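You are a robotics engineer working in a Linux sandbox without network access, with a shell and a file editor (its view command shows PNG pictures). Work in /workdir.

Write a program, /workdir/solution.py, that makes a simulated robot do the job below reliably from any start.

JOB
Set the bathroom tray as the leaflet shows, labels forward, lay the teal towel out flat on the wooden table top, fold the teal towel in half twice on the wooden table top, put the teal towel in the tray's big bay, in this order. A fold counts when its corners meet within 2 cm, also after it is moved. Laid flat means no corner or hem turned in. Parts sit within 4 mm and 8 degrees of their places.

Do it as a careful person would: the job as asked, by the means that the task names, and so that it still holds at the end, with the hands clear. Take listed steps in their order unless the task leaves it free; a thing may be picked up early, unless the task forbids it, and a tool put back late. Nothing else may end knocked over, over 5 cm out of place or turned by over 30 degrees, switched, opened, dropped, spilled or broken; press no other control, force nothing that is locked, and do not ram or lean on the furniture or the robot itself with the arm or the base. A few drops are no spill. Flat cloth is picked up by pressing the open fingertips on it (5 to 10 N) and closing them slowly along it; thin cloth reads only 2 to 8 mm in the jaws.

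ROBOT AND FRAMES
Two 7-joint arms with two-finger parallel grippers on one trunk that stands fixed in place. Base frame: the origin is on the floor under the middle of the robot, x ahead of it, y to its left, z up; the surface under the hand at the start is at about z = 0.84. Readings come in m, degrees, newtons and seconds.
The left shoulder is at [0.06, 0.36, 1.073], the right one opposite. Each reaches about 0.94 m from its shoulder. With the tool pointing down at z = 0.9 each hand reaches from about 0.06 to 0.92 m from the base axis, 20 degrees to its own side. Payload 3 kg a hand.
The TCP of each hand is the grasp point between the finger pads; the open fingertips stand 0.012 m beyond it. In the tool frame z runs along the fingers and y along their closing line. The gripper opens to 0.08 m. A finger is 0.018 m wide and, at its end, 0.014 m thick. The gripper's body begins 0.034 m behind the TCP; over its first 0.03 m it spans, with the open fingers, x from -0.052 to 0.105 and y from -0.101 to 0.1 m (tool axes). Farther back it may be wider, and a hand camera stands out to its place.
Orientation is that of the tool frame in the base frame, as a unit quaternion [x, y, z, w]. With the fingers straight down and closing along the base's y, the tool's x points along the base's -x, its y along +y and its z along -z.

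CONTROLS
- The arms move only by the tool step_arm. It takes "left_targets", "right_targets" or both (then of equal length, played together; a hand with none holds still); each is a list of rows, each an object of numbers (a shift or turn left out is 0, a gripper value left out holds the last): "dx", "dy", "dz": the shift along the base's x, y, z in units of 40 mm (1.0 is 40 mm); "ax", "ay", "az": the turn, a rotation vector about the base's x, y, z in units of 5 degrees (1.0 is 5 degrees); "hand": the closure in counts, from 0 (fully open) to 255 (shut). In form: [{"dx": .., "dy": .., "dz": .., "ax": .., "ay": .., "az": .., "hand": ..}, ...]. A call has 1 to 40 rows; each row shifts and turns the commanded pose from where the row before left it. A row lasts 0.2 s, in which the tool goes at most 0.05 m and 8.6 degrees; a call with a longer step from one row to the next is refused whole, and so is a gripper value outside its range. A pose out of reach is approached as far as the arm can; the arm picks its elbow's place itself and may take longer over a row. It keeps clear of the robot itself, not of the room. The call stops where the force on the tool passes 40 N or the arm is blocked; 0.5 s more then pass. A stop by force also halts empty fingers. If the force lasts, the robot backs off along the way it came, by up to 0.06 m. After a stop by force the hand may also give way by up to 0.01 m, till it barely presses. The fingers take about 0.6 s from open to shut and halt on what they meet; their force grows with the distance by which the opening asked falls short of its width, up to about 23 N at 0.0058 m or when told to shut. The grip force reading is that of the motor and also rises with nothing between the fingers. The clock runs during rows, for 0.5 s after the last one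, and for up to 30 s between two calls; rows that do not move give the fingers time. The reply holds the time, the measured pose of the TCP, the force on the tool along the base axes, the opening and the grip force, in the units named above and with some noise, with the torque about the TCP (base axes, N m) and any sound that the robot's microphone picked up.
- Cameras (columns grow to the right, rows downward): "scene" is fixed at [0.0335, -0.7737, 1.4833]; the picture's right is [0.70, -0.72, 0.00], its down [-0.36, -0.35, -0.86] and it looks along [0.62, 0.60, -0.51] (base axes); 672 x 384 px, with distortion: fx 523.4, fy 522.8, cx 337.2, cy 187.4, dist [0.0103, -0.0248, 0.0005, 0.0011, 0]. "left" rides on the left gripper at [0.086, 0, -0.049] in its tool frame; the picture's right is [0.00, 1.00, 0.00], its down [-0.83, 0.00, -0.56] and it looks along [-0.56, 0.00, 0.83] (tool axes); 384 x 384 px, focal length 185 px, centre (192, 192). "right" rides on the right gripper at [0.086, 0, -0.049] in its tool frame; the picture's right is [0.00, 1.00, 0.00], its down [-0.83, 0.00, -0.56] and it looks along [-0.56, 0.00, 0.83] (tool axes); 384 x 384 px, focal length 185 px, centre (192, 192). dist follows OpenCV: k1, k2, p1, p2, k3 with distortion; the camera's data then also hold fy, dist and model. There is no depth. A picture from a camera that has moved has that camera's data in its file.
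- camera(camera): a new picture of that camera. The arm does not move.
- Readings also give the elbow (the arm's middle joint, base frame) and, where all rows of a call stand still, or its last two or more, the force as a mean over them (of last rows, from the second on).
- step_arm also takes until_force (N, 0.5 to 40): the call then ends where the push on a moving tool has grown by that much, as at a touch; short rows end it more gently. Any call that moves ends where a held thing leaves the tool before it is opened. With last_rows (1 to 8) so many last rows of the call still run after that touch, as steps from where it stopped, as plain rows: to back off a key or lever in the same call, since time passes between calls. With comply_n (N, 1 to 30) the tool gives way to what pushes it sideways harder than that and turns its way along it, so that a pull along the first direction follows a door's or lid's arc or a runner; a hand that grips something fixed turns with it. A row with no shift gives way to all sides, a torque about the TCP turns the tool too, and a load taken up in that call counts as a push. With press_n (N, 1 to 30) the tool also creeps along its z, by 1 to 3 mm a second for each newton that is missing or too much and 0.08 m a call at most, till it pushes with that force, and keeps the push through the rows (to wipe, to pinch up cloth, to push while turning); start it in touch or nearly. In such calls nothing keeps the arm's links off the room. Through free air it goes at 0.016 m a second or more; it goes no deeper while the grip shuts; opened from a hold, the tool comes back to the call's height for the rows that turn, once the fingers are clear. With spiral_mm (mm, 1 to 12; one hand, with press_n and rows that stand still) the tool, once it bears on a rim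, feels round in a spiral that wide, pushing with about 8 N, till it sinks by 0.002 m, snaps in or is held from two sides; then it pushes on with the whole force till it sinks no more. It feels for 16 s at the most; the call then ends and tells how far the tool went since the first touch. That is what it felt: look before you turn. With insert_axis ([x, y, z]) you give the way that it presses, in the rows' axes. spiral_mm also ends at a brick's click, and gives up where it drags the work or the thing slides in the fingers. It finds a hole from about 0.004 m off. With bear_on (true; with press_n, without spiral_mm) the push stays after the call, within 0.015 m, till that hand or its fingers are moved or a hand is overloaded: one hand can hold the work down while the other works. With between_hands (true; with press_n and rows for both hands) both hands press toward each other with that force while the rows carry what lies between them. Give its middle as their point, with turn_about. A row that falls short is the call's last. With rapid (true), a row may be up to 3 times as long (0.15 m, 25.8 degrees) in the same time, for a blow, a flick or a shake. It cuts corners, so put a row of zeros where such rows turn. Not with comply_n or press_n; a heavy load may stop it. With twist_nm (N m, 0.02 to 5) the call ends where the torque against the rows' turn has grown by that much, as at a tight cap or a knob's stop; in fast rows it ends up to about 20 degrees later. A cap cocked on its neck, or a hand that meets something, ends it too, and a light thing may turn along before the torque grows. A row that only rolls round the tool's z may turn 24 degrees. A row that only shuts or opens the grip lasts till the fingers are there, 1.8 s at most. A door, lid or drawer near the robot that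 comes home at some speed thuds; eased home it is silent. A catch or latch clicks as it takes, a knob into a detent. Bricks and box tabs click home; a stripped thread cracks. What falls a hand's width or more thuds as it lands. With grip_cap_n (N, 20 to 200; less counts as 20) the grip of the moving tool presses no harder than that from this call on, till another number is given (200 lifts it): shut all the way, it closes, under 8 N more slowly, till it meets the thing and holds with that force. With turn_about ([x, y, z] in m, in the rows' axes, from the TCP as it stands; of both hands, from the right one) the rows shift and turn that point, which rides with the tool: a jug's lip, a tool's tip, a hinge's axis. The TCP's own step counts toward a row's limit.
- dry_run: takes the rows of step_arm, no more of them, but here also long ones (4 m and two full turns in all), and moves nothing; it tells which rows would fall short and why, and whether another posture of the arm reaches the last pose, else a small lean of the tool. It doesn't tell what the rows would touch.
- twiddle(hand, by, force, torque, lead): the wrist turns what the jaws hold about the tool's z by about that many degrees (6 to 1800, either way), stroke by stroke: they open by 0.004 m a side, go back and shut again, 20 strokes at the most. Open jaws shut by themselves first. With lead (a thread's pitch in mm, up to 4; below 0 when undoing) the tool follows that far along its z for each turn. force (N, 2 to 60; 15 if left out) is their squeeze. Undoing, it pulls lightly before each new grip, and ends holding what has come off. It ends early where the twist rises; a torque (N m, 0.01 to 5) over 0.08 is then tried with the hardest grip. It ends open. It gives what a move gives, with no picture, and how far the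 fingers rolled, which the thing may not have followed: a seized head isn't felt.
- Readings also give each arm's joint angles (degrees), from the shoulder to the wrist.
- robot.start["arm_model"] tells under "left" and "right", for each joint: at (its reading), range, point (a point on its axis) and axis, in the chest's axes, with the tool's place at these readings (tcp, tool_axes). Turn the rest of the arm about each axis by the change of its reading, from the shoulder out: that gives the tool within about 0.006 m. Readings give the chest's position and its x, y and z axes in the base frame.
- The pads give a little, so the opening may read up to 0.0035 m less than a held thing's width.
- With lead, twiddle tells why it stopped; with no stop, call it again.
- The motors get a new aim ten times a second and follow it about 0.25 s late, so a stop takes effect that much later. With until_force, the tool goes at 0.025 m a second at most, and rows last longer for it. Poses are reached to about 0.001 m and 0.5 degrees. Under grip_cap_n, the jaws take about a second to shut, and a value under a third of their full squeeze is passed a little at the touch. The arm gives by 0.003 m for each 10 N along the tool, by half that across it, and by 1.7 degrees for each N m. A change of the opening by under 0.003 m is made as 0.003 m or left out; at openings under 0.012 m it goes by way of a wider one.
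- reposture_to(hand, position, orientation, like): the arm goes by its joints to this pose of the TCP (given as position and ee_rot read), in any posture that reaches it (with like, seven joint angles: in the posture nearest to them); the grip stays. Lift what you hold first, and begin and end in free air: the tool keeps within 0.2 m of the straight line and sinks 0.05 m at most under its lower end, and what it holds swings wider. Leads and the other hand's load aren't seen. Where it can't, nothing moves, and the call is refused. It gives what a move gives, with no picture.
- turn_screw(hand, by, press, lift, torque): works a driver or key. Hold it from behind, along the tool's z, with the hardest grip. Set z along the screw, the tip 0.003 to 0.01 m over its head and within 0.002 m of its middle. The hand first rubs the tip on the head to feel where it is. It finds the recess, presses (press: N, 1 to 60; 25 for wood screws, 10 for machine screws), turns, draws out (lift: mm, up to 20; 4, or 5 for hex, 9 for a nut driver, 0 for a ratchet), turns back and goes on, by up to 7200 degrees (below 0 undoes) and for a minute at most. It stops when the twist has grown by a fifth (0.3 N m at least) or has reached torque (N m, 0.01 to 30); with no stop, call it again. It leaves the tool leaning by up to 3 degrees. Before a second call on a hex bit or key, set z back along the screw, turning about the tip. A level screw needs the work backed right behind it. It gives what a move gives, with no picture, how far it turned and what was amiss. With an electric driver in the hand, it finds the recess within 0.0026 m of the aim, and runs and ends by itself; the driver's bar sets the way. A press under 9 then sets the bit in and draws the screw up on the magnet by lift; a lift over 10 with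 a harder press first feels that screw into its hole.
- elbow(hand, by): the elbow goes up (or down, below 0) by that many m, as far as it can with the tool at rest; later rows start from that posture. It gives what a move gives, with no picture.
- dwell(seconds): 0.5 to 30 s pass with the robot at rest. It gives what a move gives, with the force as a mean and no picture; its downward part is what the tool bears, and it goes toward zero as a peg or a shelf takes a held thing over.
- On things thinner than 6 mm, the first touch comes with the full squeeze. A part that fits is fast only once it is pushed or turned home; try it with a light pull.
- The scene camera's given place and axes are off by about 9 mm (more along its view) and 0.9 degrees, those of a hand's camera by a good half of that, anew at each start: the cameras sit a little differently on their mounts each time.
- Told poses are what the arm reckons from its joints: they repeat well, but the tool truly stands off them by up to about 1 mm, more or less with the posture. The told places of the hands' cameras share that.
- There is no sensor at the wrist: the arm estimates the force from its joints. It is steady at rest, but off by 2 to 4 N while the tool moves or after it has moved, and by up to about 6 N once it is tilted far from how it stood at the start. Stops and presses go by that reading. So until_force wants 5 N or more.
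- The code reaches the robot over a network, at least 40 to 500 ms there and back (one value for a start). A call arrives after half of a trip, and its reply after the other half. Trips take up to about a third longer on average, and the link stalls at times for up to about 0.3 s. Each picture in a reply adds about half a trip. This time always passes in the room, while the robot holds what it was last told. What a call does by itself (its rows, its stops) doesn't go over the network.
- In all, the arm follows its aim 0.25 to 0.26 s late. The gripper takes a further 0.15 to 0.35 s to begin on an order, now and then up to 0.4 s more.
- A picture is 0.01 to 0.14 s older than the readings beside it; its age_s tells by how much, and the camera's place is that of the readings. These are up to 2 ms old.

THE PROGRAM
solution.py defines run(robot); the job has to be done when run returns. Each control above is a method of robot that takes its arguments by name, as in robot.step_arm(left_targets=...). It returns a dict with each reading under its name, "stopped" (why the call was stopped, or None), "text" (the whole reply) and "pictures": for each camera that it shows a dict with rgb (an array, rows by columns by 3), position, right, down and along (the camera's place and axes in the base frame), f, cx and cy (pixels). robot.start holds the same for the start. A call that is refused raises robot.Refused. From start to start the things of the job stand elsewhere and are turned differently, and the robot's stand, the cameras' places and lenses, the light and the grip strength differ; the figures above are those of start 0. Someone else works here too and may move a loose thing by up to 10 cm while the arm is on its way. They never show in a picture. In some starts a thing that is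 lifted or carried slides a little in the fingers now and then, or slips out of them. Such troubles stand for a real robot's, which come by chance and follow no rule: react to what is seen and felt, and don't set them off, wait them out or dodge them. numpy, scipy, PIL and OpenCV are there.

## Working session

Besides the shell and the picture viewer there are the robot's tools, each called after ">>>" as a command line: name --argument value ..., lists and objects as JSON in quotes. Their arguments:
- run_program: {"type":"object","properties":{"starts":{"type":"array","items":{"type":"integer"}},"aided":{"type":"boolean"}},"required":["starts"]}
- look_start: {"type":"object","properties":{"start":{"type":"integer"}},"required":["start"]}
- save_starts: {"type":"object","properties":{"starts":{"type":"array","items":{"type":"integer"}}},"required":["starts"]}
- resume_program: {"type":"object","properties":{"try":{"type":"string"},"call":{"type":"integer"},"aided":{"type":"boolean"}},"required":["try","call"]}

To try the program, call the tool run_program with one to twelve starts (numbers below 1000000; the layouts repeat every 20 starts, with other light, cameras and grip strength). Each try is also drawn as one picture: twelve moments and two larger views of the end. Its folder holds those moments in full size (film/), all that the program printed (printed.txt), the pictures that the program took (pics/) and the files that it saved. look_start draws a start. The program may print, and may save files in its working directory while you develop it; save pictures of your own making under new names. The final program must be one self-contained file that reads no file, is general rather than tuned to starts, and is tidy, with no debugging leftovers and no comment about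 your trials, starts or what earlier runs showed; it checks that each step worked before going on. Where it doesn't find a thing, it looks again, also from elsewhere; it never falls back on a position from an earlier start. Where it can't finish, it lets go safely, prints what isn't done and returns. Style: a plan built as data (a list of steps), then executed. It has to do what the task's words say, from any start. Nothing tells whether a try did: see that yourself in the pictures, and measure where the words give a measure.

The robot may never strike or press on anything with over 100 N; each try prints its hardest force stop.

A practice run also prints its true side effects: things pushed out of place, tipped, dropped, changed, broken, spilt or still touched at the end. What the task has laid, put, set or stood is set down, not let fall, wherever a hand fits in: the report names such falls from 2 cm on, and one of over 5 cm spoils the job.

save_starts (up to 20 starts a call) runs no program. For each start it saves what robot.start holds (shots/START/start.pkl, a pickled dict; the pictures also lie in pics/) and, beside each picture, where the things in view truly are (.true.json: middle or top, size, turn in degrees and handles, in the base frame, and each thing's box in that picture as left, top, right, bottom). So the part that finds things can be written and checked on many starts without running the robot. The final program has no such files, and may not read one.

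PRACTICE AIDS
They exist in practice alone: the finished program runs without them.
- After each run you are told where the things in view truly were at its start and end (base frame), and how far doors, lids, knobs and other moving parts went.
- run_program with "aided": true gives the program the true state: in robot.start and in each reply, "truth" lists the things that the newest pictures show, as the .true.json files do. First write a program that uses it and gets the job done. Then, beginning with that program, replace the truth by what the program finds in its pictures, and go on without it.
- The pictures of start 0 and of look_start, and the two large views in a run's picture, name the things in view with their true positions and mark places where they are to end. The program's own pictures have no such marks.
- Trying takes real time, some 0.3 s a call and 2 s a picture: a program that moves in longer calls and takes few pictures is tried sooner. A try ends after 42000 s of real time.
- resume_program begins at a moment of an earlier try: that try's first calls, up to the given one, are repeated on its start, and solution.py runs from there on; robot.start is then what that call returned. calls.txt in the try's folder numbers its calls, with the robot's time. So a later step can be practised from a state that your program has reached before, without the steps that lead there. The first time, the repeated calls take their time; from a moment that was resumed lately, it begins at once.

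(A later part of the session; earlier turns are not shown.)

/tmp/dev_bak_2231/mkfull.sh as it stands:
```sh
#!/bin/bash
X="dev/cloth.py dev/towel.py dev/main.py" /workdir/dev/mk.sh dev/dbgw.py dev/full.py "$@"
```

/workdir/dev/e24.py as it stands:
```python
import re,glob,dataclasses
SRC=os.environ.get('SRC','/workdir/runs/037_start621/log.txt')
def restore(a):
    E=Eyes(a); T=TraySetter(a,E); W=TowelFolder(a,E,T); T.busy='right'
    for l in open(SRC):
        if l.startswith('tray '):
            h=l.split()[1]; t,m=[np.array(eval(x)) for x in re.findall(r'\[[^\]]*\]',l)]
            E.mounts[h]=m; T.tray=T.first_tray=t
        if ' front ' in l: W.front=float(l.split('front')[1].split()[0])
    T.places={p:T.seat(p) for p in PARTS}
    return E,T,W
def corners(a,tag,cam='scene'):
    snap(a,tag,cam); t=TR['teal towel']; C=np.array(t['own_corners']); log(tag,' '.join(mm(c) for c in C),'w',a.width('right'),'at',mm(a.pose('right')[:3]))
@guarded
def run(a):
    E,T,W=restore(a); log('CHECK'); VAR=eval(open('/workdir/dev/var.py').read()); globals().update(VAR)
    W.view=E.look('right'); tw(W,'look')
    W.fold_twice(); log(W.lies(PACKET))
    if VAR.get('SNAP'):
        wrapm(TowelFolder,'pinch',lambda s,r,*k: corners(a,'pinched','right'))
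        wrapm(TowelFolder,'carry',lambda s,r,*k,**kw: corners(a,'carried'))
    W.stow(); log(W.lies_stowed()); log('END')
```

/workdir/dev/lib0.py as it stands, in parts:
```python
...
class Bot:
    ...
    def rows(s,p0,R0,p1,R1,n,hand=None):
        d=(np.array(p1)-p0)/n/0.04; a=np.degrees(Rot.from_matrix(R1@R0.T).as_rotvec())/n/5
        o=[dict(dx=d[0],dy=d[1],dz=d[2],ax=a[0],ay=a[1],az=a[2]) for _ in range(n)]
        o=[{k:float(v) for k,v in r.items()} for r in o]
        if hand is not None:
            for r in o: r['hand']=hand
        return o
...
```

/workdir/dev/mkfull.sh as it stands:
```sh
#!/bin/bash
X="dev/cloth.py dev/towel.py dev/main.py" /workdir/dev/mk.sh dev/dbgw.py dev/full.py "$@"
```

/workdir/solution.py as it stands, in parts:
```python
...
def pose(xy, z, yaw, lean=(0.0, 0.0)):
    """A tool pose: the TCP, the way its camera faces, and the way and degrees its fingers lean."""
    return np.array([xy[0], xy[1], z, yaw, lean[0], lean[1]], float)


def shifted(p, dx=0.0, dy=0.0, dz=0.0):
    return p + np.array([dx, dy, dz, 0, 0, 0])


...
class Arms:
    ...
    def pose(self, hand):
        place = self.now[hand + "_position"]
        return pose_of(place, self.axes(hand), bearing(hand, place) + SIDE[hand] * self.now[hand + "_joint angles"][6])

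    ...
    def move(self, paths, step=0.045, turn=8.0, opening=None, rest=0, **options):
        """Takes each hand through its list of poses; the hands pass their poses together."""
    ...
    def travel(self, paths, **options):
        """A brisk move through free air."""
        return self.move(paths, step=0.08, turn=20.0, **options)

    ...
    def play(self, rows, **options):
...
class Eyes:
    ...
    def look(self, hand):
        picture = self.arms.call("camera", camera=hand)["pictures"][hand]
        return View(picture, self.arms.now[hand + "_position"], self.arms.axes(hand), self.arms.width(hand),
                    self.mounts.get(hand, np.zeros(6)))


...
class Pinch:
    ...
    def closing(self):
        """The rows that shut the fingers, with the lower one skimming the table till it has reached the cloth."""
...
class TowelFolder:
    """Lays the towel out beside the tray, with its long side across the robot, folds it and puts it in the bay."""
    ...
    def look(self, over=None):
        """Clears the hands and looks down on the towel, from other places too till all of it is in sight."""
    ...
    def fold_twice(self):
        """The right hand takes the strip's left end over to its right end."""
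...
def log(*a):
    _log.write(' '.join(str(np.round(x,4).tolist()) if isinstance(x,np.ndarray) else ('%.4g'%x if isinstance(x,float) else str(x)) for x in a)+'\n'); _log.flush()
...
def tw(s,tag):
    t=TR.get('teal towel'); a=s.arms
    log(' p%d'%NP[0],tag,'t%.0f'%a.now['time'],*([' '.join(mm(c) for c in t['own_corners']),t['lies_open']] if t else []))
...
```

>>> resume_program --try "037_start621" --call 287 --aided true

```text
start 621: the program ran to its end; ended at 524 s after 6 calls; force stops 0; side effects: teal towel is still touched; picture: runs/038_start621/film.png
truly, at the start (base frame, m): shampoo refill middle [0.514, -0.16, 0.888], turned 31.0 degrees; shower gel refill middle [0.523, 0.019, 0.894], turned 11.0 degrees; body lotion refill middle [0.541, -0.073, 0.894], turned 133.0 degrees; tooth mug middle [0.456, 0.024, 0.887], turned 69.0 degrees; china soap dish middle [0.455, -0.082, 0.856], turned -10.0 degrees; lemon soap middle [0.367, -0.005, 0.856], turned -102.0 degrees; mug cover middle [0.365, -0.09, 0.854], turned -90.0 degrees; teal towel middle [0.461, -0.387, 0.86], its own corners [[0.541, -0.298, 0.843], [0.467, -0.372, 0.843], [0.289, -0.352, 0.843], [0.469, -0.549, 0.843]], 35% lying open; wooden table top top [0.695, -0.4, 0.84], turned -90.0 degrees; tray's big bay top [0.455, -0.036, 0.846], turned -90.0 degrees; wooden bathroom tray middle [0.455, 0.01, 0.855], turned -90.0 degrees; stud press lever middle [0.806, -0.04, 1.162], turned to -0.0 degrees (shut 0.0, open 38.0); press stud middle [0.73, -0.025, 0.842], turned 90.0 degrees; press stud middle [0.73, -0.06, 0.842], turned 90.0 degrees; press stud middle [0.73, -0.095, 0.842], turned 90.0 degrees; press stud middle [0.73, -0.13, 0.842], turned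 90.0 degrees
truly, at the end (base frame, m): shampoo refill middle [0.565, 0.107, 0.894], turned -93.0 degrees; shower gel refill middle [0.524, 0.108, 0.894], turned -91.0 degrees; body lotion refill middle [0.48, 0.108, 0.894], turned -89.0 degrees; tooth mug middle [0.427, 0.108, 0.887], turned 53.0 degrees; china soap dish middle [0.351, 0.108, 0.872], turned 90.0 degrees; lemon soap middle [0.351, 0.109, 0.883], turned -90.0 degrees; mug cover middle [0.428, 0.107, 0.923], turned -93.0 degrees; teal towel middle [0.524, -0.377, 0.847], its own corners [[0.598, -0.584, 0.858], [0.591, -0.577, 0.843], [0.583, -0.187, 0.847], [0.584, -0.195, 0.873]], 48% lying open; wooden table top top [0.695, -0.4, 0.84], turned -90.0 degrees; tray's big bay top [0.455, -0.036, 0.846], turned -90.0 degrees; press stud middle [0.73, -0.13, 0.842], turned 90.0 degrees; press stud middle [0.73, -0.095, 0.842], turned 90.0 degrees; press stud middle [0.73, -0.06, 0.842], turned 90.0 degrees; press stud middle [0.73, -0.025, 0.842], turned 90.0 degrees; wooden bathroom tray middle [0.455, 0.01, 0.855], turned -90.0 degrees; small cream tub middle [0.422, 0.501, 0.902], turned -90.0 degrees
truly, parts that move: stud press lever turns from 0 (shut) to 38 (open) degrees: -0 at the start, -0 to -0 on the way, -0 at the end; laundry scale pan slides from 0 (shut) to 30 (open) mm: 0.3 at the start, 0.3 to 0.3 on the way, 0.3 at the end; stud press ram slides from 0 (shut) to 46 (open) mm: -0 at the start, -0 to -0 on the way, -0 at the end; spray bottle trigger turns from 0 (shut) to 20 (open) degrees: -0 at the start, -0 to -0 on the way, -0 at the end
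```

```bash
cd /workdir; cut -c1-200 runs/038_start621/log.txt; cat runs/038_start621/printed.txt | head -5; tail -8 runs/038_start621/calls.txt; ls runs/038_start621
```

```text
CHECK
 p1 look t517 (598 -587 859) (592 -581 843) (593 -169 843) (593 -177 856) 0.51
FOLD_TWICE
  p2 hem (543 -171) shift -1
  pinch [544, -189, 858, 1, 0, -4]
  held 0.0125 pinch t523
   RAISE ['take_end:1716', 'pinch:1728', 'check_held:1733']
SETBACK the right hand does not hold the towel as it should ['g:2050', 'fold_twice:1895', 'take_end:1716', 'g:2050', 'pinch:1728', 'g:2050', 'check_held:1733'] [0.3391, 0.499, 1.1802, -10.0983, 0.1545
286 516.6 s step_arm
287 516.8 s camera
288 516.9 s camera
289 519.2 s step_arm
290 519.3 s camera
291 520.6 s step_arm
292 523.4 s step_arm
293 523.5 s camera
calls.txt
film
film.png
log.txt
p001.pkl
p002.pkl
pics
printed.txt
s03_fail.png
solution.py
```

```bash
cd /workdir; cat > dev/var.py <<'E'
dict(SNAP=1)
E
cat > dev/e25.py <<'E'
exec(open('/workdir/dev/e24.py').read().split('@guarded')[0])
@guarded
def run(a):
    E,T,W=restore(a); log('CHECK'); VAR=eval(open('/workdir/dev/var.py').read()); globals().update(VAR)
    W.view=E.look('right'); tw(W,'look')
    def pinch(s,P):
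        p=P['right']
        a.travel({'left':[pose((.34,.1),1.05,0),pose((p.pose[0]-.135,p.pose[1]+.0),.875,0,(0,0))+np.array([0,0,0,0,0,0])]},opening=.08,rest=1) if 0 else None
        a.move({'right':[shifted(p.pose,dz=.025),p.pose]},step=.025); rows=[{},*p.closing(),{},{}]
        for k in range(0,11,2):
            a.play({'right':rows[k:k+2]},press_n=p.bite.press); corners(a,'c%d'%k,'right')
        a.move({'right':shifted(a.pose('right'),dz=.03)}); corners(a,'up','right'); raise StopIteration
    TowelFolder.pinch=pinch
    W.fold_twice()
E
dev/mkfull.sh dev/e25.py; sed -i 's/5400/54000/' solution.py
```

```text
2128 solution.py
```

>>> resume_program --try "037_start621" --call 287 --aided true

```text
start 621: the program ran to its end; ended at 531 s after 18 calls; force stops 0; side effects: teal towel is still touched; picture: runs/039_start621/film.png
truly, at the start (base frame, m): shampoo refill middle [0.514, -0.16, 0.888], turned 31.0 degrees; shower gel refill middle [0.523, 0.019, 0.894], turned 11.0 degrees; body lotion refill middle [0.541, -0.073, 0.894], turned 133.0 degrees; tooth mug middle [0.456, 0.024, 0.887], turned 69.0 degrees; china soap dish middle [0.455, -0.082, 0.856], turned -10.0 degrees; lemon soap middle [0.367, -0.005, 0.856], turned -102.0 degrees; mug cover middle [0.365, -0.09, 0.854], turned -90.0 degrees; teal towel middle [0.461, -0.387, 0.86], its own corners [[0.541, -0.298, 0.843], [0.467, -0.372, 0.843], [0.289, -0.352, 0.843], [0.469, -0.549, 0.843]], 35% lying open; wooden table top top [0.695, -0.4, 0.84], turned -90.0 degrees; tray's big bay top [0.455, -0.036, 0.846], turned -90.0 degrees; wooden bathroom tray middle [0.455, 0.01, 0.855], turned -90.0 degrees; stud press lever middle [0.806, -0.04, 1.162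], turned to -0.0 degrees (shut 0.0, open 38.0); press stud middle [0.73, -0.025, 0.842], turned 90.0 degrees; press stud middle [0.73, -0.06, 0.842], turned 90.0 degrees; press stud middle [0.73, -0.095, 0.842], turned 90.0 degrees; press stud middle [0.73, -0.13, 0.842], turned 90.0 degrees
truly, at the end (base frame, m): shampoo refill middle [0.565, 0.107, 0.894], turned -93.0 degrees; shower gel refill middle [0.524, 0.108, 0.894], turned -91.0 degrees; body lotion refill middle [0.48, 0.108, 0.894], turned -89.0 degrees; tooth mug middle [0.427, 0.108, 0.887], turned 53.0 degrees; china soap dish middle [0.351, 0.108, 0.872], turned 90.0 degrees; lemon soap middle [0.351, 0.109, 0.883], turned -90.0 degrees; mug cover middle [0.428, 0.107, 0.923], turned -93.0 degrees; teal towel middle [0.523, -0.38, 0.85], its own corners [[0.598, -0.587, 0.859], [0.592, -0.581, 0.843], [0.584, -0.19, 0.871], [0.587, -0.199, 0.893]], 48% lying open; wooden table top top [0.695, -0.4, 0.84], turned -90.0 degrees; tray's big bay top [0.455, -0.036, 0.846], turned -90.0 degrees; press stud middle [0.73, -0.095, 0.842], turned 90.0 degrees; press stud middle [0.73, -0.06, 0.842], turned 90.0 degrees; press stud middle [0.73, -0.025, 0.842], turned 90.0 degrees; wooden bathroom tray middle [0.455, 0.01, 0.855], turned -90.0 degrees; small cream tub middle [0.422, 0.501, 0.902], turned -90.0 degrees; sponge middle [0.88, -0.25, 0.856]
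truly, parts that move: stud press lever turns from 0 (shut) to 38 (open) degrees: -0 at the start, -0 to -0 on the way, -0 at the end; stud press ram slides from 0 (shut) to 46 (open) mm: -0 at the start, -0 to -0 on the way, -0 at the end
```

```bash
cd /workdir; grep -E "^(c[0-9]|up| p1)" runs/039_start621/log.txt | cut -c1-150; cat > dev/crop.py <<'E'
import sys,cv2,numpy as np
x0,y0,x1,y1,S,c=[float(v) if '.' in v else int(v) for v in sys.argv[1:7]]
ims=[]
for f in sys.argv[7:]:
    im=cv2.resize(cv2.imread(f)[y0:y1,x0:x1],None,fx=S,fy=S,interpolation=cv2.INTER_CUBIC); cv2.putText(im,f.split('/')[-1][:-4],(3,12),0,.45,(0,0,255),1); ims.append(im)
ims+=[0*ims[0]]*(-len(ims)%c); cv2.imwrite('/workdir/v/a.png',np.vstack([np.hstack(ims[i:i+c]) for i in range(0,len(ims),c)]))
E
python3 dev/crop.py 100 190 284 340 2 4 runs/039_start621/s*.png
```

```text
 p1 look t517 (598 -587 859) (592 -581 843) (593 -169 843) (593 -177 856) 0.51
c0 (598 -587 859) (592 -581 843) (593 -169 843) (594 -178 857) w 0.0475 at (544 -192 857)
c2 (598 -587 859) (592 -581 843) (589 -170 844) (592 -180 863) w 0.033 at (545 -199 857)
c4 (598 -587 859) (592 -581 843) (586 -176 848) (588 -190 873) w 0.0198 at (545 -205 857)
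c6 (598 -587 859) (592 -581 843) (585 -185 851) (586 -194 873) w 0.0122 at (545 -212 857)
c8 (598 -587 859) (592 -581 843) (584 -187 851) (585 -197 873) w 0.0129 at (545 -214 857)
c10 (598 -587 859) (592 -581 843) (584 -187 851) (585 -197 873) w 0.0129 at (545 -214 857)
up (598 -587 859) (592 -581 843) (583 -190 871) (587 -199 894) w 0.0125 at (544 -216 883)
```

View /workdir/v/a.png

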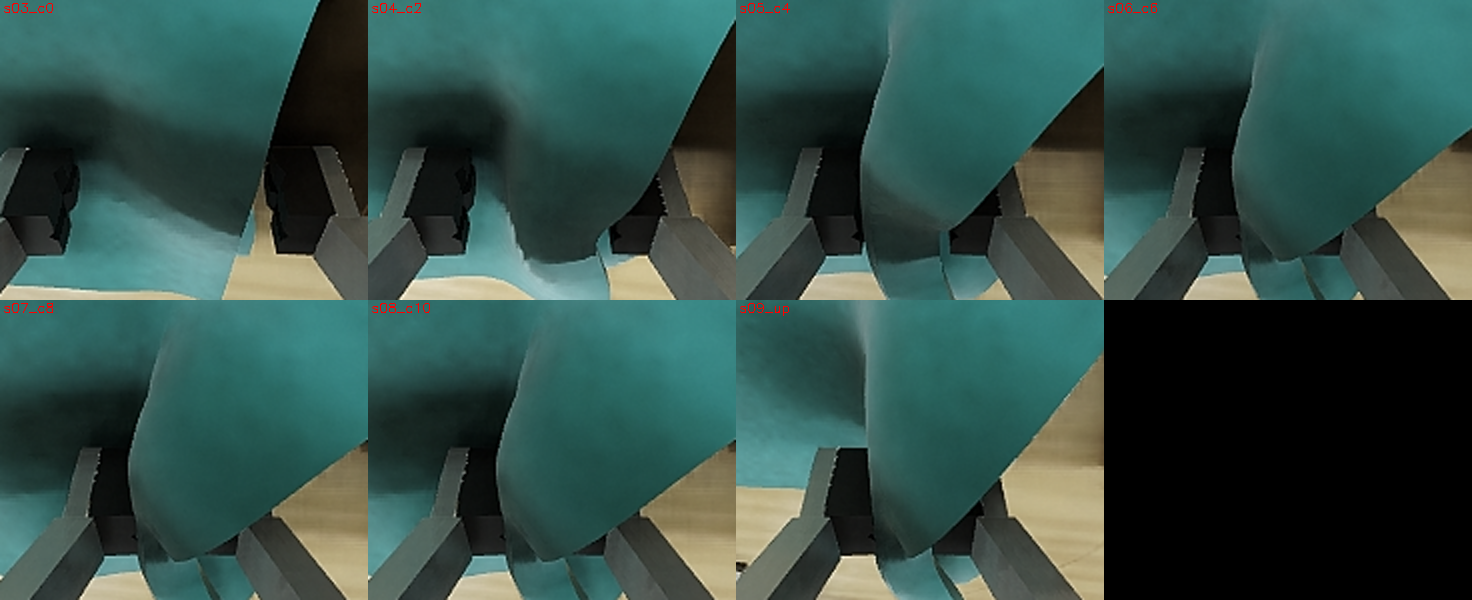

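```bash
cd /workdir; echo "dict(SNAP=1,TWO_LAYERS=dataclasses.replace(TWO_LAYERS,thickest=.03))" > dev/var.py; dev/mkfull.sh dev/e24.py; sed -i 's/5400/54000/' solution.py
```

```text
2136 solution.py
```

>>> resume_program --try "037_start621" --call 287 --aided true

```text
start 621: the program ran to its end; ended at 540 s after 15 calls; force stops 0; side effects: teal towel is still touched; picture: runs/040_start621/film.png
truly, at the start (base frame, m): shampoo refill middle [0.514, -0.16, 0.888], turned 31.0 degrees; shower gel refill middle [0.523, 0.019, 0.894], turned 11.0 degrees; body lotion refill middle [0.541, -0.073, 0.894], turned 133.0 degrees; tooth mug middle [0.456, 0.024, 0.887], turned 69.0 degrees; china soap dish middle [0.455, -0.082, 0.856], turned -10.0 degrees; lemon soap middle [0.367, -0.005, 0.856], turned -102.0 degrees; mug cover middle [0.365, -0.09, 0.854], turned -90.0 degrees; teal towel middle [0.461, -0.387, 0.86], its own corners [[0.541, -0.298, 0.843], [0.467, -0.372, 0.843], [0.289, -0.352, 0.843], [0.469, -0.549, 0.843]], 35% lying open; wooden table top top [0.695, -0.4, 0.84], turned -90.0 degrees; tray's big bay top [0.455, -0.036, 0.846], turned -90.0 degrees; wooden bathroom tray middle [0.455, 0.01, 0.855], turned -90.0 degrees; stud press lever middle [0.806, -0.04, 1.162], turned to -0.0 degrees (shut 0.0, open 38.0); press stud middle [0.73, -0.025, 0.842], turned 90.0 degrees; press stud middle [0.73, -0.06, 0.842], turned 90.0 degrees; press stud middle [0.73, -0.095, 0.842], turned 90.0 degrees; press stud middle [0.73, -0.13, 0.842], turned 90.0 degrees
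truly, at the end (base frame, m): shampoo refill middle [0.565, 0.107, 0.894], turned -93.0 degrees; shower gel refill middle [0.524, 0.108, 0.894], turned -91.0 degrees; body lotion refill middle [0.48, 0.108, 0.894], turned -89.0 degrees; tooth mug middle [0.427, 0.108, 0.887], turned 53.0 degrees; china soap dish middle [0.351, 0.108, 0.872], turned 90.0 degrees; lemon soap middle [0.351, 0.109, 0.883], turned -90.0 degrees; mug cover middle [0.428, 0.107, 0.923], turned -93.0 degrees; teal towel middle [0.527, -0.498, 0.854], its own corners [[0.6, -0.594, 0.849], [0.591, -0.588, 0.843], [0.6, -0.583, 0.864], [0.598, -0.596, 0.854]], 21% lying open; wooden table top top [0.695, -0.4, 0.84], turned -90.0 degrees; tray's big bay top [0.455, -0.036, 0.846], turned -90.0 degrees; film sleeve middle [0.6, -0.7, 0.84], its own corners [[0.66, -0.78, 0.84], [0.66, -0.62, 0.84], [0.54, -0.62, 0.84], [0.54, -0.78, 0.84]], 100% lying open; bathroom tray leaflet middle [0.795, -0.525, 0.973], turned -90.0 degrees; small cream tub middle [0.422, 0.501, 0.902], turned -90.0 degrees; long beige tray middle [0.43, -0.577, 0.575], turned -90.0 degrees; yellow t-shirt middle [0.418, 0.307, 0.89], its own corners (two of the hem, then the upper outer ends) [[0.41, 0.387, 0.858], [0.421, 0.315, 0.857], [0.32, 0.258, 0.857], [0.494, 0.362, 0.857]], the middle of its top edge [0.394, 0.219, 0.864], 20% lying open; small blue tub middle [0.409, 0.311, 0.894], turned -90.0 degrees
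truly, parts that move: stud press lever turns from 0 (shut) to 38 (open) degrees: -0 at the start, -0 to -0 on the way, -0 at the end; stud press ram slides from 0 (shut) to 46 (open) mm: -0 at the start, -0 to -0 on the way, -0 at the end
```

```bash
cd /workdir; grep -vE "RAISE|carry t" runs/040_start621/log.txt | cut -c1-140;  python3 dev/st.py 40
```

```text
CHECK
 p1 look t517 (598 -587 859) (592 -581 843) (593 -169 843) (593 -177 856) 0.51
FOLD_TWICE
  p2 hem (543 -171) shift -1
  pinch [544, -189, 858, 1, 0, -4]
  held 0.0125 pinch t524
 p3 look t532 (599 -588 848) (591 -582 843) (599 -580 862) (597 -591 854) 0.27
    quad (446 -383) (448 -583) (597 -592) (592 -383) sides (200 149 209 146) bow 4 area 299 True front 0.272 side -0.139
True
STOW
  p4 hem (519 -383) shift -4
  pinch [520, -403, 864, 181, 0, -12]
  held 0.0119 pinch t540
SETBACK the right hand does not hold the towel as it should ['g:2050', 'stow:1906', 'take_end:1716', 'g:2050', 'g:2050', 'pinch:1728', 'g:20
40:621 FOLD 0.0125 0.0119 -1 |   8   0 | u   6   9  -2 v   8   6   8 z 19 max 11
```

```bash
cd /workdir; ls dev runs | head -120; wc -l dev/core.py dev/see.py dev/find.py dev/room.py dev/tray.py dev/cloth.py dev/towel.py dev/main.py; cat dev/mkfull.sh
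```

```text
dev:
cloth.py
core.py
crop.py
dbg.py
dbgt.py
dbgw.py
e1.py
e10.py
e11.py
e12.py
e13.py
e14.py
e15.py
e16.py
e17.py
e18.py
e19.py
e2.py
e20.py
e21.py
e22.py
e23.py
e24.py
e25.py
e3.py
e4.py
e5.py
e6.py
e7.py
e8.py
e9.py
find.py
fit_held.py
full.py
last.sh
lg.sh
lib0.py
main.py
mk.sh
mkfull.sh
mock.py
mocktray.py
multi.sh
pv.py
rect.py
room.py
see.py
show.py
st.py
t_askew.py
t_cornerA.py
t_heap.py
t_held.py
t_label.py
t_label2.py
t_like.py
t_loc.py
t_ov.py
t_plan.py
t_surv.py
t_tip.py
tl.sh
towel.py
tray.py
ts.sh
tv.py
tw0.py
var.py
vt.py

runs:
002_start3
003_start0
004_start0
005_start0
006_start0
007_start0
008_start0
008_start16
009_start0
009_start20
009_start56
009_start76
010_start0
010_start20
010_start56
010_start76
011_start0
011_start20
011_start55
011_start68
012_start0
012_start35
012_start48
012_start76
013_start0
014_start0
014_start35
014_start48
014_start76
015_start35
016_start35
017_start101
017_start123
017_start166
017_start187
017_start209
017_start230
017_start251
017_start273
018_start300
018_start303
018_start307
018_start310
018_start313
018_start314
019_start18
019_start38
019_start58
   218 dev/core.py
   149 dev/see.py
   383 dev/find.py
   106 dev/room.py
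   543 dev/tray.py
   134 dev/cloth.py
   394 dev/towel.py
    63 dev/main.py
  1990 total
#!/bin/bash
X="dev/cloth.py dev/towel.py dev/main.py" /workdir/dev/mk.sh dev/dbgw.py dev/full.py "$@"
```

```bash
cd /workdir; cat dev/towel.py
```

```text
# The towel when it lies flat, folded once and folded twice.
FLAT, STRIP, PACKET = Shape(TOWEL_LENGTH, TOWEL_WIDTH, 0.004, 0.022), Shape(0.415, 0.143, 0.011, 0.013), Shape(0.203, 0.146, 0.016, 0.014)
SHOULDER_ROOM = 0.28
# The inner layer gains on the outer one in the second fold, so the first fold leaves it this much short.
LAYER_LEAD = 0.008
# The ways of the hands: how far along, and how high over the table.
DRAG_ARC = ((0.04, 0.395), (0.13, 0.375), (0.20, 0.335), (0.28, 0.27), (0.33, 0.21))
LAY_ARC = ((0.01, 0.285), (0.055, 0.262), (0.125, 0.225), (0.195, 0.165), (0.25, 0.09), (0.28, 0.027))
# The same, by shares of the whole way.
FIRST_FOLD_ARC = ((0.1, 0.06), (0.45, 0.135), (0.6, 0.13), (0.9, 0.06), (1.0, 0.03))
SECOND_FOLD_ARC = ((0.08, 0.06), (0.42, 0.17), (0.6, 0.165), (0.9, 0.08), (1.0, 0.045))
# The ways with the folded towel: how far toward its open end, and how high.
LIFT_ARC = ((0.0, 0.05), (0.03, 0.11), (0.08, 0.17), (0.09, 0.24))
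STOW_ARC = ((0.22, 0.24), (0.22, 0.175), (0.15, 0.165), (0.11, 0.14), (0.06, 0.09), (0.02, 0.045), (0.0, 0.033))


@dataclass(frozen=True)
class Bite:
    """How the fingers take so many layers of the towel at a hem."""
    depth: float  # of the inner finger from the hem
    gap: float  # of the outer finger from the hem
    step: float  # how much higher the inner finger stands
    skim: int  # for how many eighths of its stroke the outer finger stays down on the table
    press: float
    thinnest: float  # the least opening at which they hold all the layers
    thickest: float = 0.03  # the widest at which they hold no pleat besides


ONE_LAYER = Bite(0.038, 0.012, 0.0, 0, 8.0, 0.0022)
TWO_LAYERS = Bite(0.047, 0.007, 0.0044, 4, 10.0, 0.007, 0.01)
FOUR_LAYERS = Bite(0.062, 0.008, 0.0178, 3, 14.0, 0.0125)


@dataclass
class Pinch:
    """Where the open fingers are pressed on the cloth. A ploughing pinch keeps its inner finger still."""
    pose: np.ndarray
    opening: float
    plough: np.ndarray = None
    bite: Bite = ONE_LAYER

    def closing(self):
        """The rows that shut the fingers, with the lower one skimming the table till it has reached the cloth."""
        steps = 4 if self.plough is None else 8
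        stroke, slope, rows = self.opening / steps, abs(tool_axes(self.pose)[2, 1]), []
        for k in range(1, steps + 1):
            shift = np.array([0.0, 0.0, -slope / 2]) if self.plough is None else self.plough / 2 - (0.0, 0.0, slope * (k <= self.bite.skim))
            rows.append(Arms.row(self.pose, shifted(self.pose, *(shift * stroke))) | {"hand": counts(self.opening - k * stroke)})
        return rows


def on_table(p, opening):
    """The pose at which the open fingertips stand about this place, the lower one just over the table."""
    across, closing, along = tool_axes(p).T
    depth = FINGERTIP * abs(along[2]) + 0.009 * abs(across[2]) + (opening / 2 + 0.01) * abs(closing[2])
    return shifted(p, *(-FINGERTIP * along[:2]), TABLE + 0.0032 + depth - p[2])


def corner_pinch(hand, corner, sense, yaw, lean=0.0):
    """A pinch across the hem that runs ahead of the corner (sense 1) or behind it (-1), at about this yaw."""
    along = corner.ahead if sense > 0 else corner.behind
    narrow = np.clip(corner.ahead @ corner.behind, 0.0, 0.5)
    xy = corner.xy + (0.026 + 0.02 * narrow) * along + 0.013 * sense * left_of(along)
    p = pose(xy, TABLE + 0.02, yaw + wrap(heading(along) - yaw, 180.0), lean * along)
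    for _ in range(12):
        if np.linalg.norm((backed(in_reach(hand, p), 0.207)[:3] - SHOULDER[other_than(hand)])[:2]) < SHOULDER_ROOM:
            p[4:] -= along * np.sign(along[0])
    return Pinch(on_table(in_reach(hand, p), 0.047), 0.047)


def hem_pinch(hand, hem, inward, yaw, bite):
    """A pinch with one finger on the table outside the hem and the other on top of the layers."""
    opening = bite.depth + bite.gap
    tilt = math.degrees(math.asin(bite.step / (opening + 0.014)))
    p = on_table(in_reach(hand, pose(hem + inward * (bite.depth - bite.gap) / 2, TABLE + 0.02, yaw, inward * tilt)), opening)
    closing = tool_axes(p)[:, 1]
    return Pinch(p, opening, closing * np.sign(closing[:2] @ inward), bite)


def arc(hand, start, end, shape, floor=TABLE):
    """Poses from one to the other at the heights of the shape."""
    return [in_reach(hand, pose(p, floor + z, p[3], p[4:])) for p, z in ((start + (end - start) * t, z) for t, z in shape)]


class TowelFolder:
    """Lays the towel out beside the tray, with its long side across the robot, folds it and puts it in the bay."""

    def __init__(self, arms, eyes, setter):
        self.arms, self.eyes, self.setter = arms, eyes, setter
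        self.front = None
        self.view = None
        self.twists = {}
        self.misses = 0

    # Seeing

    @property
    def side(self):
        """The y of the tray's side that faces the towel."""
        return placed(solid((TRAY_OUTLINE, 0.0)), self.setter.tray)[:, 1].min()

    def cloth(self, shape=FLAT):
        """The towel in the newest view from above, taken to be as high as this shape."""
        x = self.setter.tray[0]
        return Cloth(self.view, Chart((x - 0.3, self.side - 0.75), (x + 0.28, self.side + 0.22), 0.0015), TABLE + shape.height)

    def look(self, over=None):
        """Clears the hands and looks down on the towel, from other places too till all of it is in sight."""
        x, self.view = self.setter.tray[0], None
        over = np.array([x + 0.06, self.side - 0.24]) if over is None else over
        for _ in range(3):
            self.rise()
            at = (min(over[0] + 0.044, x + 0.17), over[1])
            self.arms.travel({"left": REST["left"], "right": in_reach("right", pose(at, 1.16, 0.0, LOOK_DOWN))}, opening=0.08, rest=1)
            self.view = self.eyes.look("right")
            cloth = self.cloth()
            if cloth.is_whole:
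                break
            over = np.array([cloth.outline[:, 0].max() - 0.07, cloth.middle[1]])
        if self.front is None:
            self.front = cloth.table_front()

    def close_look(self, hand, xy, radius):
        return Cloth(self.eyes.look(hand), Chart(xy - radius - 0.06, xy + radius + 0.06, 0.001), TABLE + FLAT.height)

    def corner_near(self, hand, xy, radius):
        """The likeliest corner of the towel that the hand's camera shows near this place."""
        corners = [corner for corner in self.close_look(hand, xy, radius).corners() if np.linalg.norm(corner.xy - xy) < radius]
        if not corners:
            raise Setback("the towel's corner is not where it should be")
        return corners[0]

    def is_over_table(self, xy):
        return self.front + 0.008 < xy[0] < self.front + 0.35 and xy[1] < self.side - 0.015

    def tips(self, shape):
        """The towel's corners: near left, near right, far right and far left."""
        return np.array([corner.xy for corner in self.cloth(shape).quad()])

    def lies(self, shape):
        return self.view is not None and self.cloth(shape).has_shape(shape)

    def lies_flat(self):
        """Whether the towel lies flat, and where the hands can get at its corners to fold it."""
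        if not self.lies(FLAT):
            return False
        near_left, near_right, _, far_left = tips = self.tips(FLAT)
        reach = np.linalg.norm(far_left - SHOULDER["left"][:2])
        return all(map(self.is_over_table, tips)) and reach < 0.94 and abs(heading(near_right - near_left) + 90.0) < 20.0

    def lies_stowed(self):
        bay = placed(solid((BAY_OUTLINE, 0.0)), self.setter.tray)[:, :2]
        return self.lies(PACKET) and min(depth_inside(bay, xy) for xy in self.cloth(PACKET).outline) > -0.006

    # Handling

    def rise(self):
        low = {hand: self.arms.pose(hand) for hand in HANDS if self.arms.pose(hand)[2] < 0.99}
        if low:
            self.arms.move({hand: shifted(p, dz=1.02 - p[2]) for hand, p in low.items()})

    def hover(self, pinches):
        """Brings the open hands over their pinches."""
        ways = {hand: [in_reach(hand, shifted(pinch.pose, dz=z)) for z in (0.17, 0.06)] for hand, pinch in pinches.items()}
        self.arms.travel(ways, opening=next(iter(pinches.values())).opening, rest=1)
        for hand, way in ways.items():
            self.arms.check(hand, way[-1])

    def aim(self, pinches, tips):
        """Hovers, and shifts each pinch by as much as its corner turns out to lie elsewhere."""
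        self.hover(pinches)
        for hand, tip in tips.items():
            pinches[hand].pose[:2] += self.close_look(hand, tip, 0.015).tip_offset(tip)

    def take_end(self, hem, inward, yaw, bite):
        """The right hand pinches all layers of the folded towel, with one finger just outside the outermost."""
        pinch = hem_pinch("right", hem, inward, yaw, bite)
        self.hover({"right": pinch})
        shift = inward * self.close_look("right", hem, 0.03).hem_offset(hem, inward)
        pinch.pose[:2] += shift
        self.pinch({"right": pinch})
        return hem + shift

    def pinch(self, pinches):
        """Presses the fingertips on the cloth and closes them slowly."""
        bite = next(iter(pinches.values())).bite
        self.arms.move({hand: [shifted(pinch.pose, dz=0.025), pinch.pose] for hand, pinch in pinches.items()}, step=0.025)
        try:
            self.arms.play({hand: [{}, *pinch.closing(), {}, {}] for hand, pinch in pinches.items()}, press_n=bite.press)
        except Setback:
            # A pleat that slips between the closing fingers ends the call early.
            self.arms.grip(pinches, (0.0, 0.0))
        self.check_held(pinches, bite.thinnest, bite.thickest)

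    def check_held(self, hands, thinnest, thickest):
        for hand in hands:
            if not thinnest <= self.arms.width(hand) <= thickest:
                raise Setback(f"the {hand} hand does not hold the towel as it should")

    def carry(self, ways, bite=ONE_LAYER, step=0.03):
        """Moves the hands with the towel, which thins a little in the fingers as it hangs."""
        for _ in range(3):
            self.arms.move(ways, step=step)
            self.check_held(ways, 0.8 * bite.thinnest, bite.thickest)
            misses = np.max([[self.arms.miss(hand, p)[0] for p in way] for hand, way in ways.items()], 0)
            if misses[-1] <= 0.015:
                return
            for hand in ways:
                self.arms.call("elbow", hand=hand, by=0.1)
            ways = {hand: way[np.argmin(misses):] for hand, way in ways.items()}
        raise Setback("the hands fell short with the towel")

    def span(self, xy, z, direction, length, inward=0.0, back=0.0):
        """The poses in which the hands hold a hem that runs from the left one, at xy, in this direction."""
        along = towards(direction)
        return tuple(in_reach(hand, pose(xy + along * length * (hand == "right"), z, direction + self.twists[hand],
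                                         SIDE[hand] * inward * along - (back, 0.0))) for hand in HANDS)

    def carry_hem(self, spans, step=0.03):
        self.carry(dict(zip(HANDS, zip(*spans))), step=step)

    def hem_in_hand(self):
        """The direction and the distance from the left hand to the right one."""
        reach = (self.arms.pose("right") - self.arms.pose("left"))[:2]
        return heading(reach), np.linalg.norm(reach)

    # Laying flat

    def take_hem(self, left, right, sense, short):
        """Pinches these two corners. The left hand pinches across the long hem, which it holds to the end, if it can do so upright."""
        for hand in HANDS:
            self.arms.straighten(hand, ELBOW_OUT)
        direction = heading(right.xy - left.xy)
        self.twists = {"left": 90.0 * short, "right": 180.0}
        pinches = {"left": corner_pinch("left", left, -sense if short else sense, direction + self.twists["left"]),
                   "right": corner_pinch("right", right, -sense, direction + 180.0, 18.0 * short)}
        if short and (abs(tool_axes(pinches["left"].pose)[2, 1]) > 0.1):
            pinches["left"], self.twists["left"] = corner_pinch("left", left, sense, direction, 18.0), 0.0
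        self.aim(pinches, {"left": left.xy, "right": right.xy})
        self.pinch(pinches)

    def hems_in_reach(self):
        """The hems that the hands can take: their left and right corner, the way round the outline and whether they are short."""
        for first, second, short in self.cloth().hems():
            for left, right, sense in ((first, second, 1), (second, first, -1)):
                if (self.is_over_table(left.xy) and self.is_over_table(right.xy) and -140.0 < heading(right.xy - left.xy) < 10.0
                        and np.linalg.norm(left.xy - SHOULDER["left"][:2]) < 0.9):
                    yield left, right, sense, short

    def drag_open(self):
        """With a short hem in the hands: draws the towel out toward the robot and gives the right hand its far left corner."""
        gathered = 0.022 * (self.twists["left"] != 0.0)
        y = self.side - 0.07 - gathered
        far = min(self.front + 0.36, SHOULDER["left"][0] + math.sqrt(0.88 ** 2 - (y - SHOULDER["left"][1]) ** 2))
        length = TOWEL_WIDTH - 0.057 - gathered / 3

        def at(back, z, direction=-88.0):
            return self.span(np.array([far - back, y]), TABLE + z, direction, length, 15.0)

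        direction, held = self.hem_in_hand()
        lifted = self.span(self.arms.pose("left")[:2] + 0.03 * left_of(towards(direction)), 1.0, direction, held, 18.0)
        self.carry_hem([lifted, at(0.12, 0.44, -75.0), at(0.03, 0.44, -85.0)], step=0.04)
        self.carry_hem([at(0.0, 0.43)], step=0.008)
        backs, heights = np.transpose(DRAG_ARC)
        last = far - max(self.front + 0.03, 0.315)
        brush = [at(back, np.interp(back, backs, heights)) for back in (*backs[backs < last - 0.01], last)]
        self.carry_hem([*brush, at(last, 0.05)])
        self.arms.grip(["right"], 0.05)
        self.arms.move({"left": pose((max(far - 0.41, 0.2), y + 0.02), TABLE + 0.025, self.arms.pose("left")[3], (0.0, -15.0)),
                        "right": shifted(self.arms.pose("right"), 0.02, -0.02, 0.06)})
        expected = np.array([far - 0.09, y + 0.03 + gathered])
        self.arms.travel({"right": pose(expected - (0.0, 0.09), 1.05, 45.0)}, opening=0.08, rest=1)
        corner = self.corner_near("right", expected, 0.09)
        pinches = {"right": corner_pinch("right", corner, 1, 0.0)}
        self.aim(pinches, {"right": corner.xy})
        self.pinch(pinches)
        self.twists = {"left": self.twists["left"] - 90.0, "right": 0.0}

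    def hang_and_lay(self):
        """With a long hem in the hands: hangs the towel over the table's front, draws the hem taut and lays it away."""
        left, right = self.arms.pose("left"), self.arms.pose("right")
        direction, _ = self.hem_in_hand()
        hang = np.array([self.front + 0.008, self.side - 0.056])
        back = float(np.clip((0.335 - hang[0]) * 350, 0.0, 22.0))
        if direction > -45.0:
            yaw, ahead = self.twists["right"], shifted(left, max(0.28 - left[0], 0.0), 0.0, 0.02)
            lift = [(left, pose(right[:2] - (0.0, 0.03), 0.98, yaw - 10.0)), (ahead, pose(ahead[:2] + 0.28 * towards(-45.0), 1.05, yaw - 45.0))]
        else:
            lift = [self.span(np.array([max(left[0] - 0.03, 0.35), left[1]]), 1.0, max(direction, -90.0), 0.33)]
        turning = self.span(np.array([max(hang[0], 0.36), hang[1]]), 1.18, -70.0, 0.29)
        self.carry_hem([*lift, turning, self.span(hang, 1.18, -90.0, 0.30, back=back)], step=0.045)
        self.arms.touch({"right": self.span(hang, 1.18, -90.0, 0.38, back=back)[1]}, 7, step=0.01)
        length = self.hem_in_hand()[1] - 0.008
        self.carry_hem([self.span(hang + (x, 0.0), TABLE + z, -90.0, length, back=back * max(1.0 - x / 0.15, 0.0)) for x, z in LAY_ARC])
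        self.arms.grip(HANDS, 0.05)

    def tow(self):
        """Where no two tips can be taken: draws the towel along the table by one, so that it falls open another way."""
        corners = [corner for corner in self.cloth().corners() if self.is_over_table(corner.xy)]
        if not corners:
            raise Setback("no corner of the towel can be taken")
        pinches = {"right": corner_pinch("right", corners[self.misses % len(corners)], 1, 30.0)}
        self.hover(pinches)
        self.pinch(pinches)
        self.trail("right")

    def trail(self, hand):
        """Lifts the tip that the hand holds, trails the towel across the table from it and lets go."""
        here = self.arms.pose(hand)
        ends = [(0.16, 0.03), (0.14, 0.46)] if hand == "right" else [(0.3, 0.22), (0.05, 0.05)]
        start, end = (pose((self.front + x, self.side - y), 0.0, here[3]) for x, y in ends)
        way = arc(hand, start, end, ((0.0, 0.44), (0.35, 0.36), (0.75, 0.2), (1.0, 0.03)))
        self.arms.move({hand: [shifted(here, max(0.3 - here[0], 0.0), 0.0, 0.03), *way]}, step=0.03)
        self.arms.grip([hand], 0.05)

    def lay_flat(self):
        for _ in range(6):
            if self.view is None:
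                self.look()
            if self.lies_flat():
                return
            hem = next(self.hems_in_reach(), None)
            self.misses += 1
            if hem and self.misses % 3:
                self.take_hem(*hem)
                if hem[-1]:
                    self.drag_open()
                self.hang_and_lay()
                self.misses = 0
            else:
                self.tow()
            self.look()

    # Folding

    def fold_once(self):
        """Both hands take the near corners over to the far ones."""
        near_left, near_right, far_right, far_left = self.tips(FLAT)
        along, far_along = unit(near_right - near_left), unit(far_right - far_left)
        tips = {"left": near_left, "right": near_right}
        pinches = {hand: hem_pinch(hand, tip + SIDE[hand] * 0.05 * along, left_of(along), heading(along) + 180.0 * (hand == "right"), ONE_LAYER)
                   for hand, tip in tips.items()}
        self.aim(pinches, tips)
        self.pinch(pinches)
        middle = (far_left + far_right) / 2 + LAYER_LEAD * far_along - 0.036 * left_of(far_along)
        length, ways = self.hem_in_hand()[1], {}
        for hand in HANDS:
            start = self.arms.pose(hand)
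            end = middle - SIDE[hand] * (far_along * length / 2 + LAYER_LEAD / 2 * left_of(far_along))
            ways[hand] = arc(hand, start, pose(end, 0.0, start[3]), FIRST_FOLD_ARC)
        self.carry(ways)
        self.arms.grip(HANDS, 0.05)
        self.look(middle)

    def fold_twice(self):
        """The right hand takes the strip's left end over to its right end."""
        near_left, _, far_right, far_left = self.tips(STRIP)
        along = unit(far_right - far_left)
        across = -left_of(along)
        self.take_end(far_left + 0.05 * unit(near_left - far_left), along, heading(-across), TWO_LAYERS)
        start = self.arms.pose("right")
        end = pose(far_right + 0.047 * across - (0.039 + LAYER_LEAD) * along, 0.0, start[3])
        self.carry({"right": arc("right", start, end, SECOND_FOLD_ARC)}, TWO_LAYERS)
        self.arms.grip(["right"], 0.06)
        self.look(end[:2] - 0.04 * along)

    def stow(self):
        """Lifts the folded towel by its folded end and draws it over the tray's rim into the bay, so that its corners trail."""
        near_left, near_right, far_right, far_left = self.tips(PACKET)
        inward = unit(near_right + far_right - near_left - far_left)
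        self.take_end((near_left + far_left) / 2, inward, wrap(heading(inward) + 90.0) + 180.0, FOUR_LAYERS)
        start, bay = self.arms.pose("right"), self.setter.on_tray((*BAY_OUTLINE.mean(0), TRAY_FLOOR, 180.0))
        end = bay[:2] - (PACKET.length / 2 - FOUR_LAYERS.depth) * towards(bay[3])
        lift = [pose(start[:2] + back * inward, TABLE + z, start[3]) for back, z in LIFT_ARC]
        lay = [pose(end + back * towards(bay[3]), bay[2] + z, bay[3] - 90.0) for back, z in STOW_ARC]
        self.carry({"right": lift[:1]}, FOUR_LAYERS)
        self.carry({"right": lift[1:] + lay[:1]}, FOUR_LAYERS)
        self.carry({"right": lay[1:]}, FOUR_LAYERS, step=0.015)
        self.arms.grip(["right"], 0.07)
        self.look(bay[:2])

    def let_go(self):
        """After a setback: sets down on the table what the hands still hold of the towel, and looks at it."""
        holding = [hand for hand in HANDS if 0.0015 < self.arms.width(hand) < 0.025]
        if any(self.arms.pose(hand)[2] > TABLE + 0.07 or self.arms.pose(hand)[0] < self.front for hand in holding):
            hand, other = holding[-1], other_than(holding[-1])
            self.arms.grip([other], 0.05)
            here = self.arms.pose(other)
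            self.arms.move({other: [shifted(here, max(0.3 - here[0], 0.0), 0.0, 0.08), REST[other]]})
            self.trail(hand)
        self.arms.grip(HANDS, 0.06)
        self.look()
```

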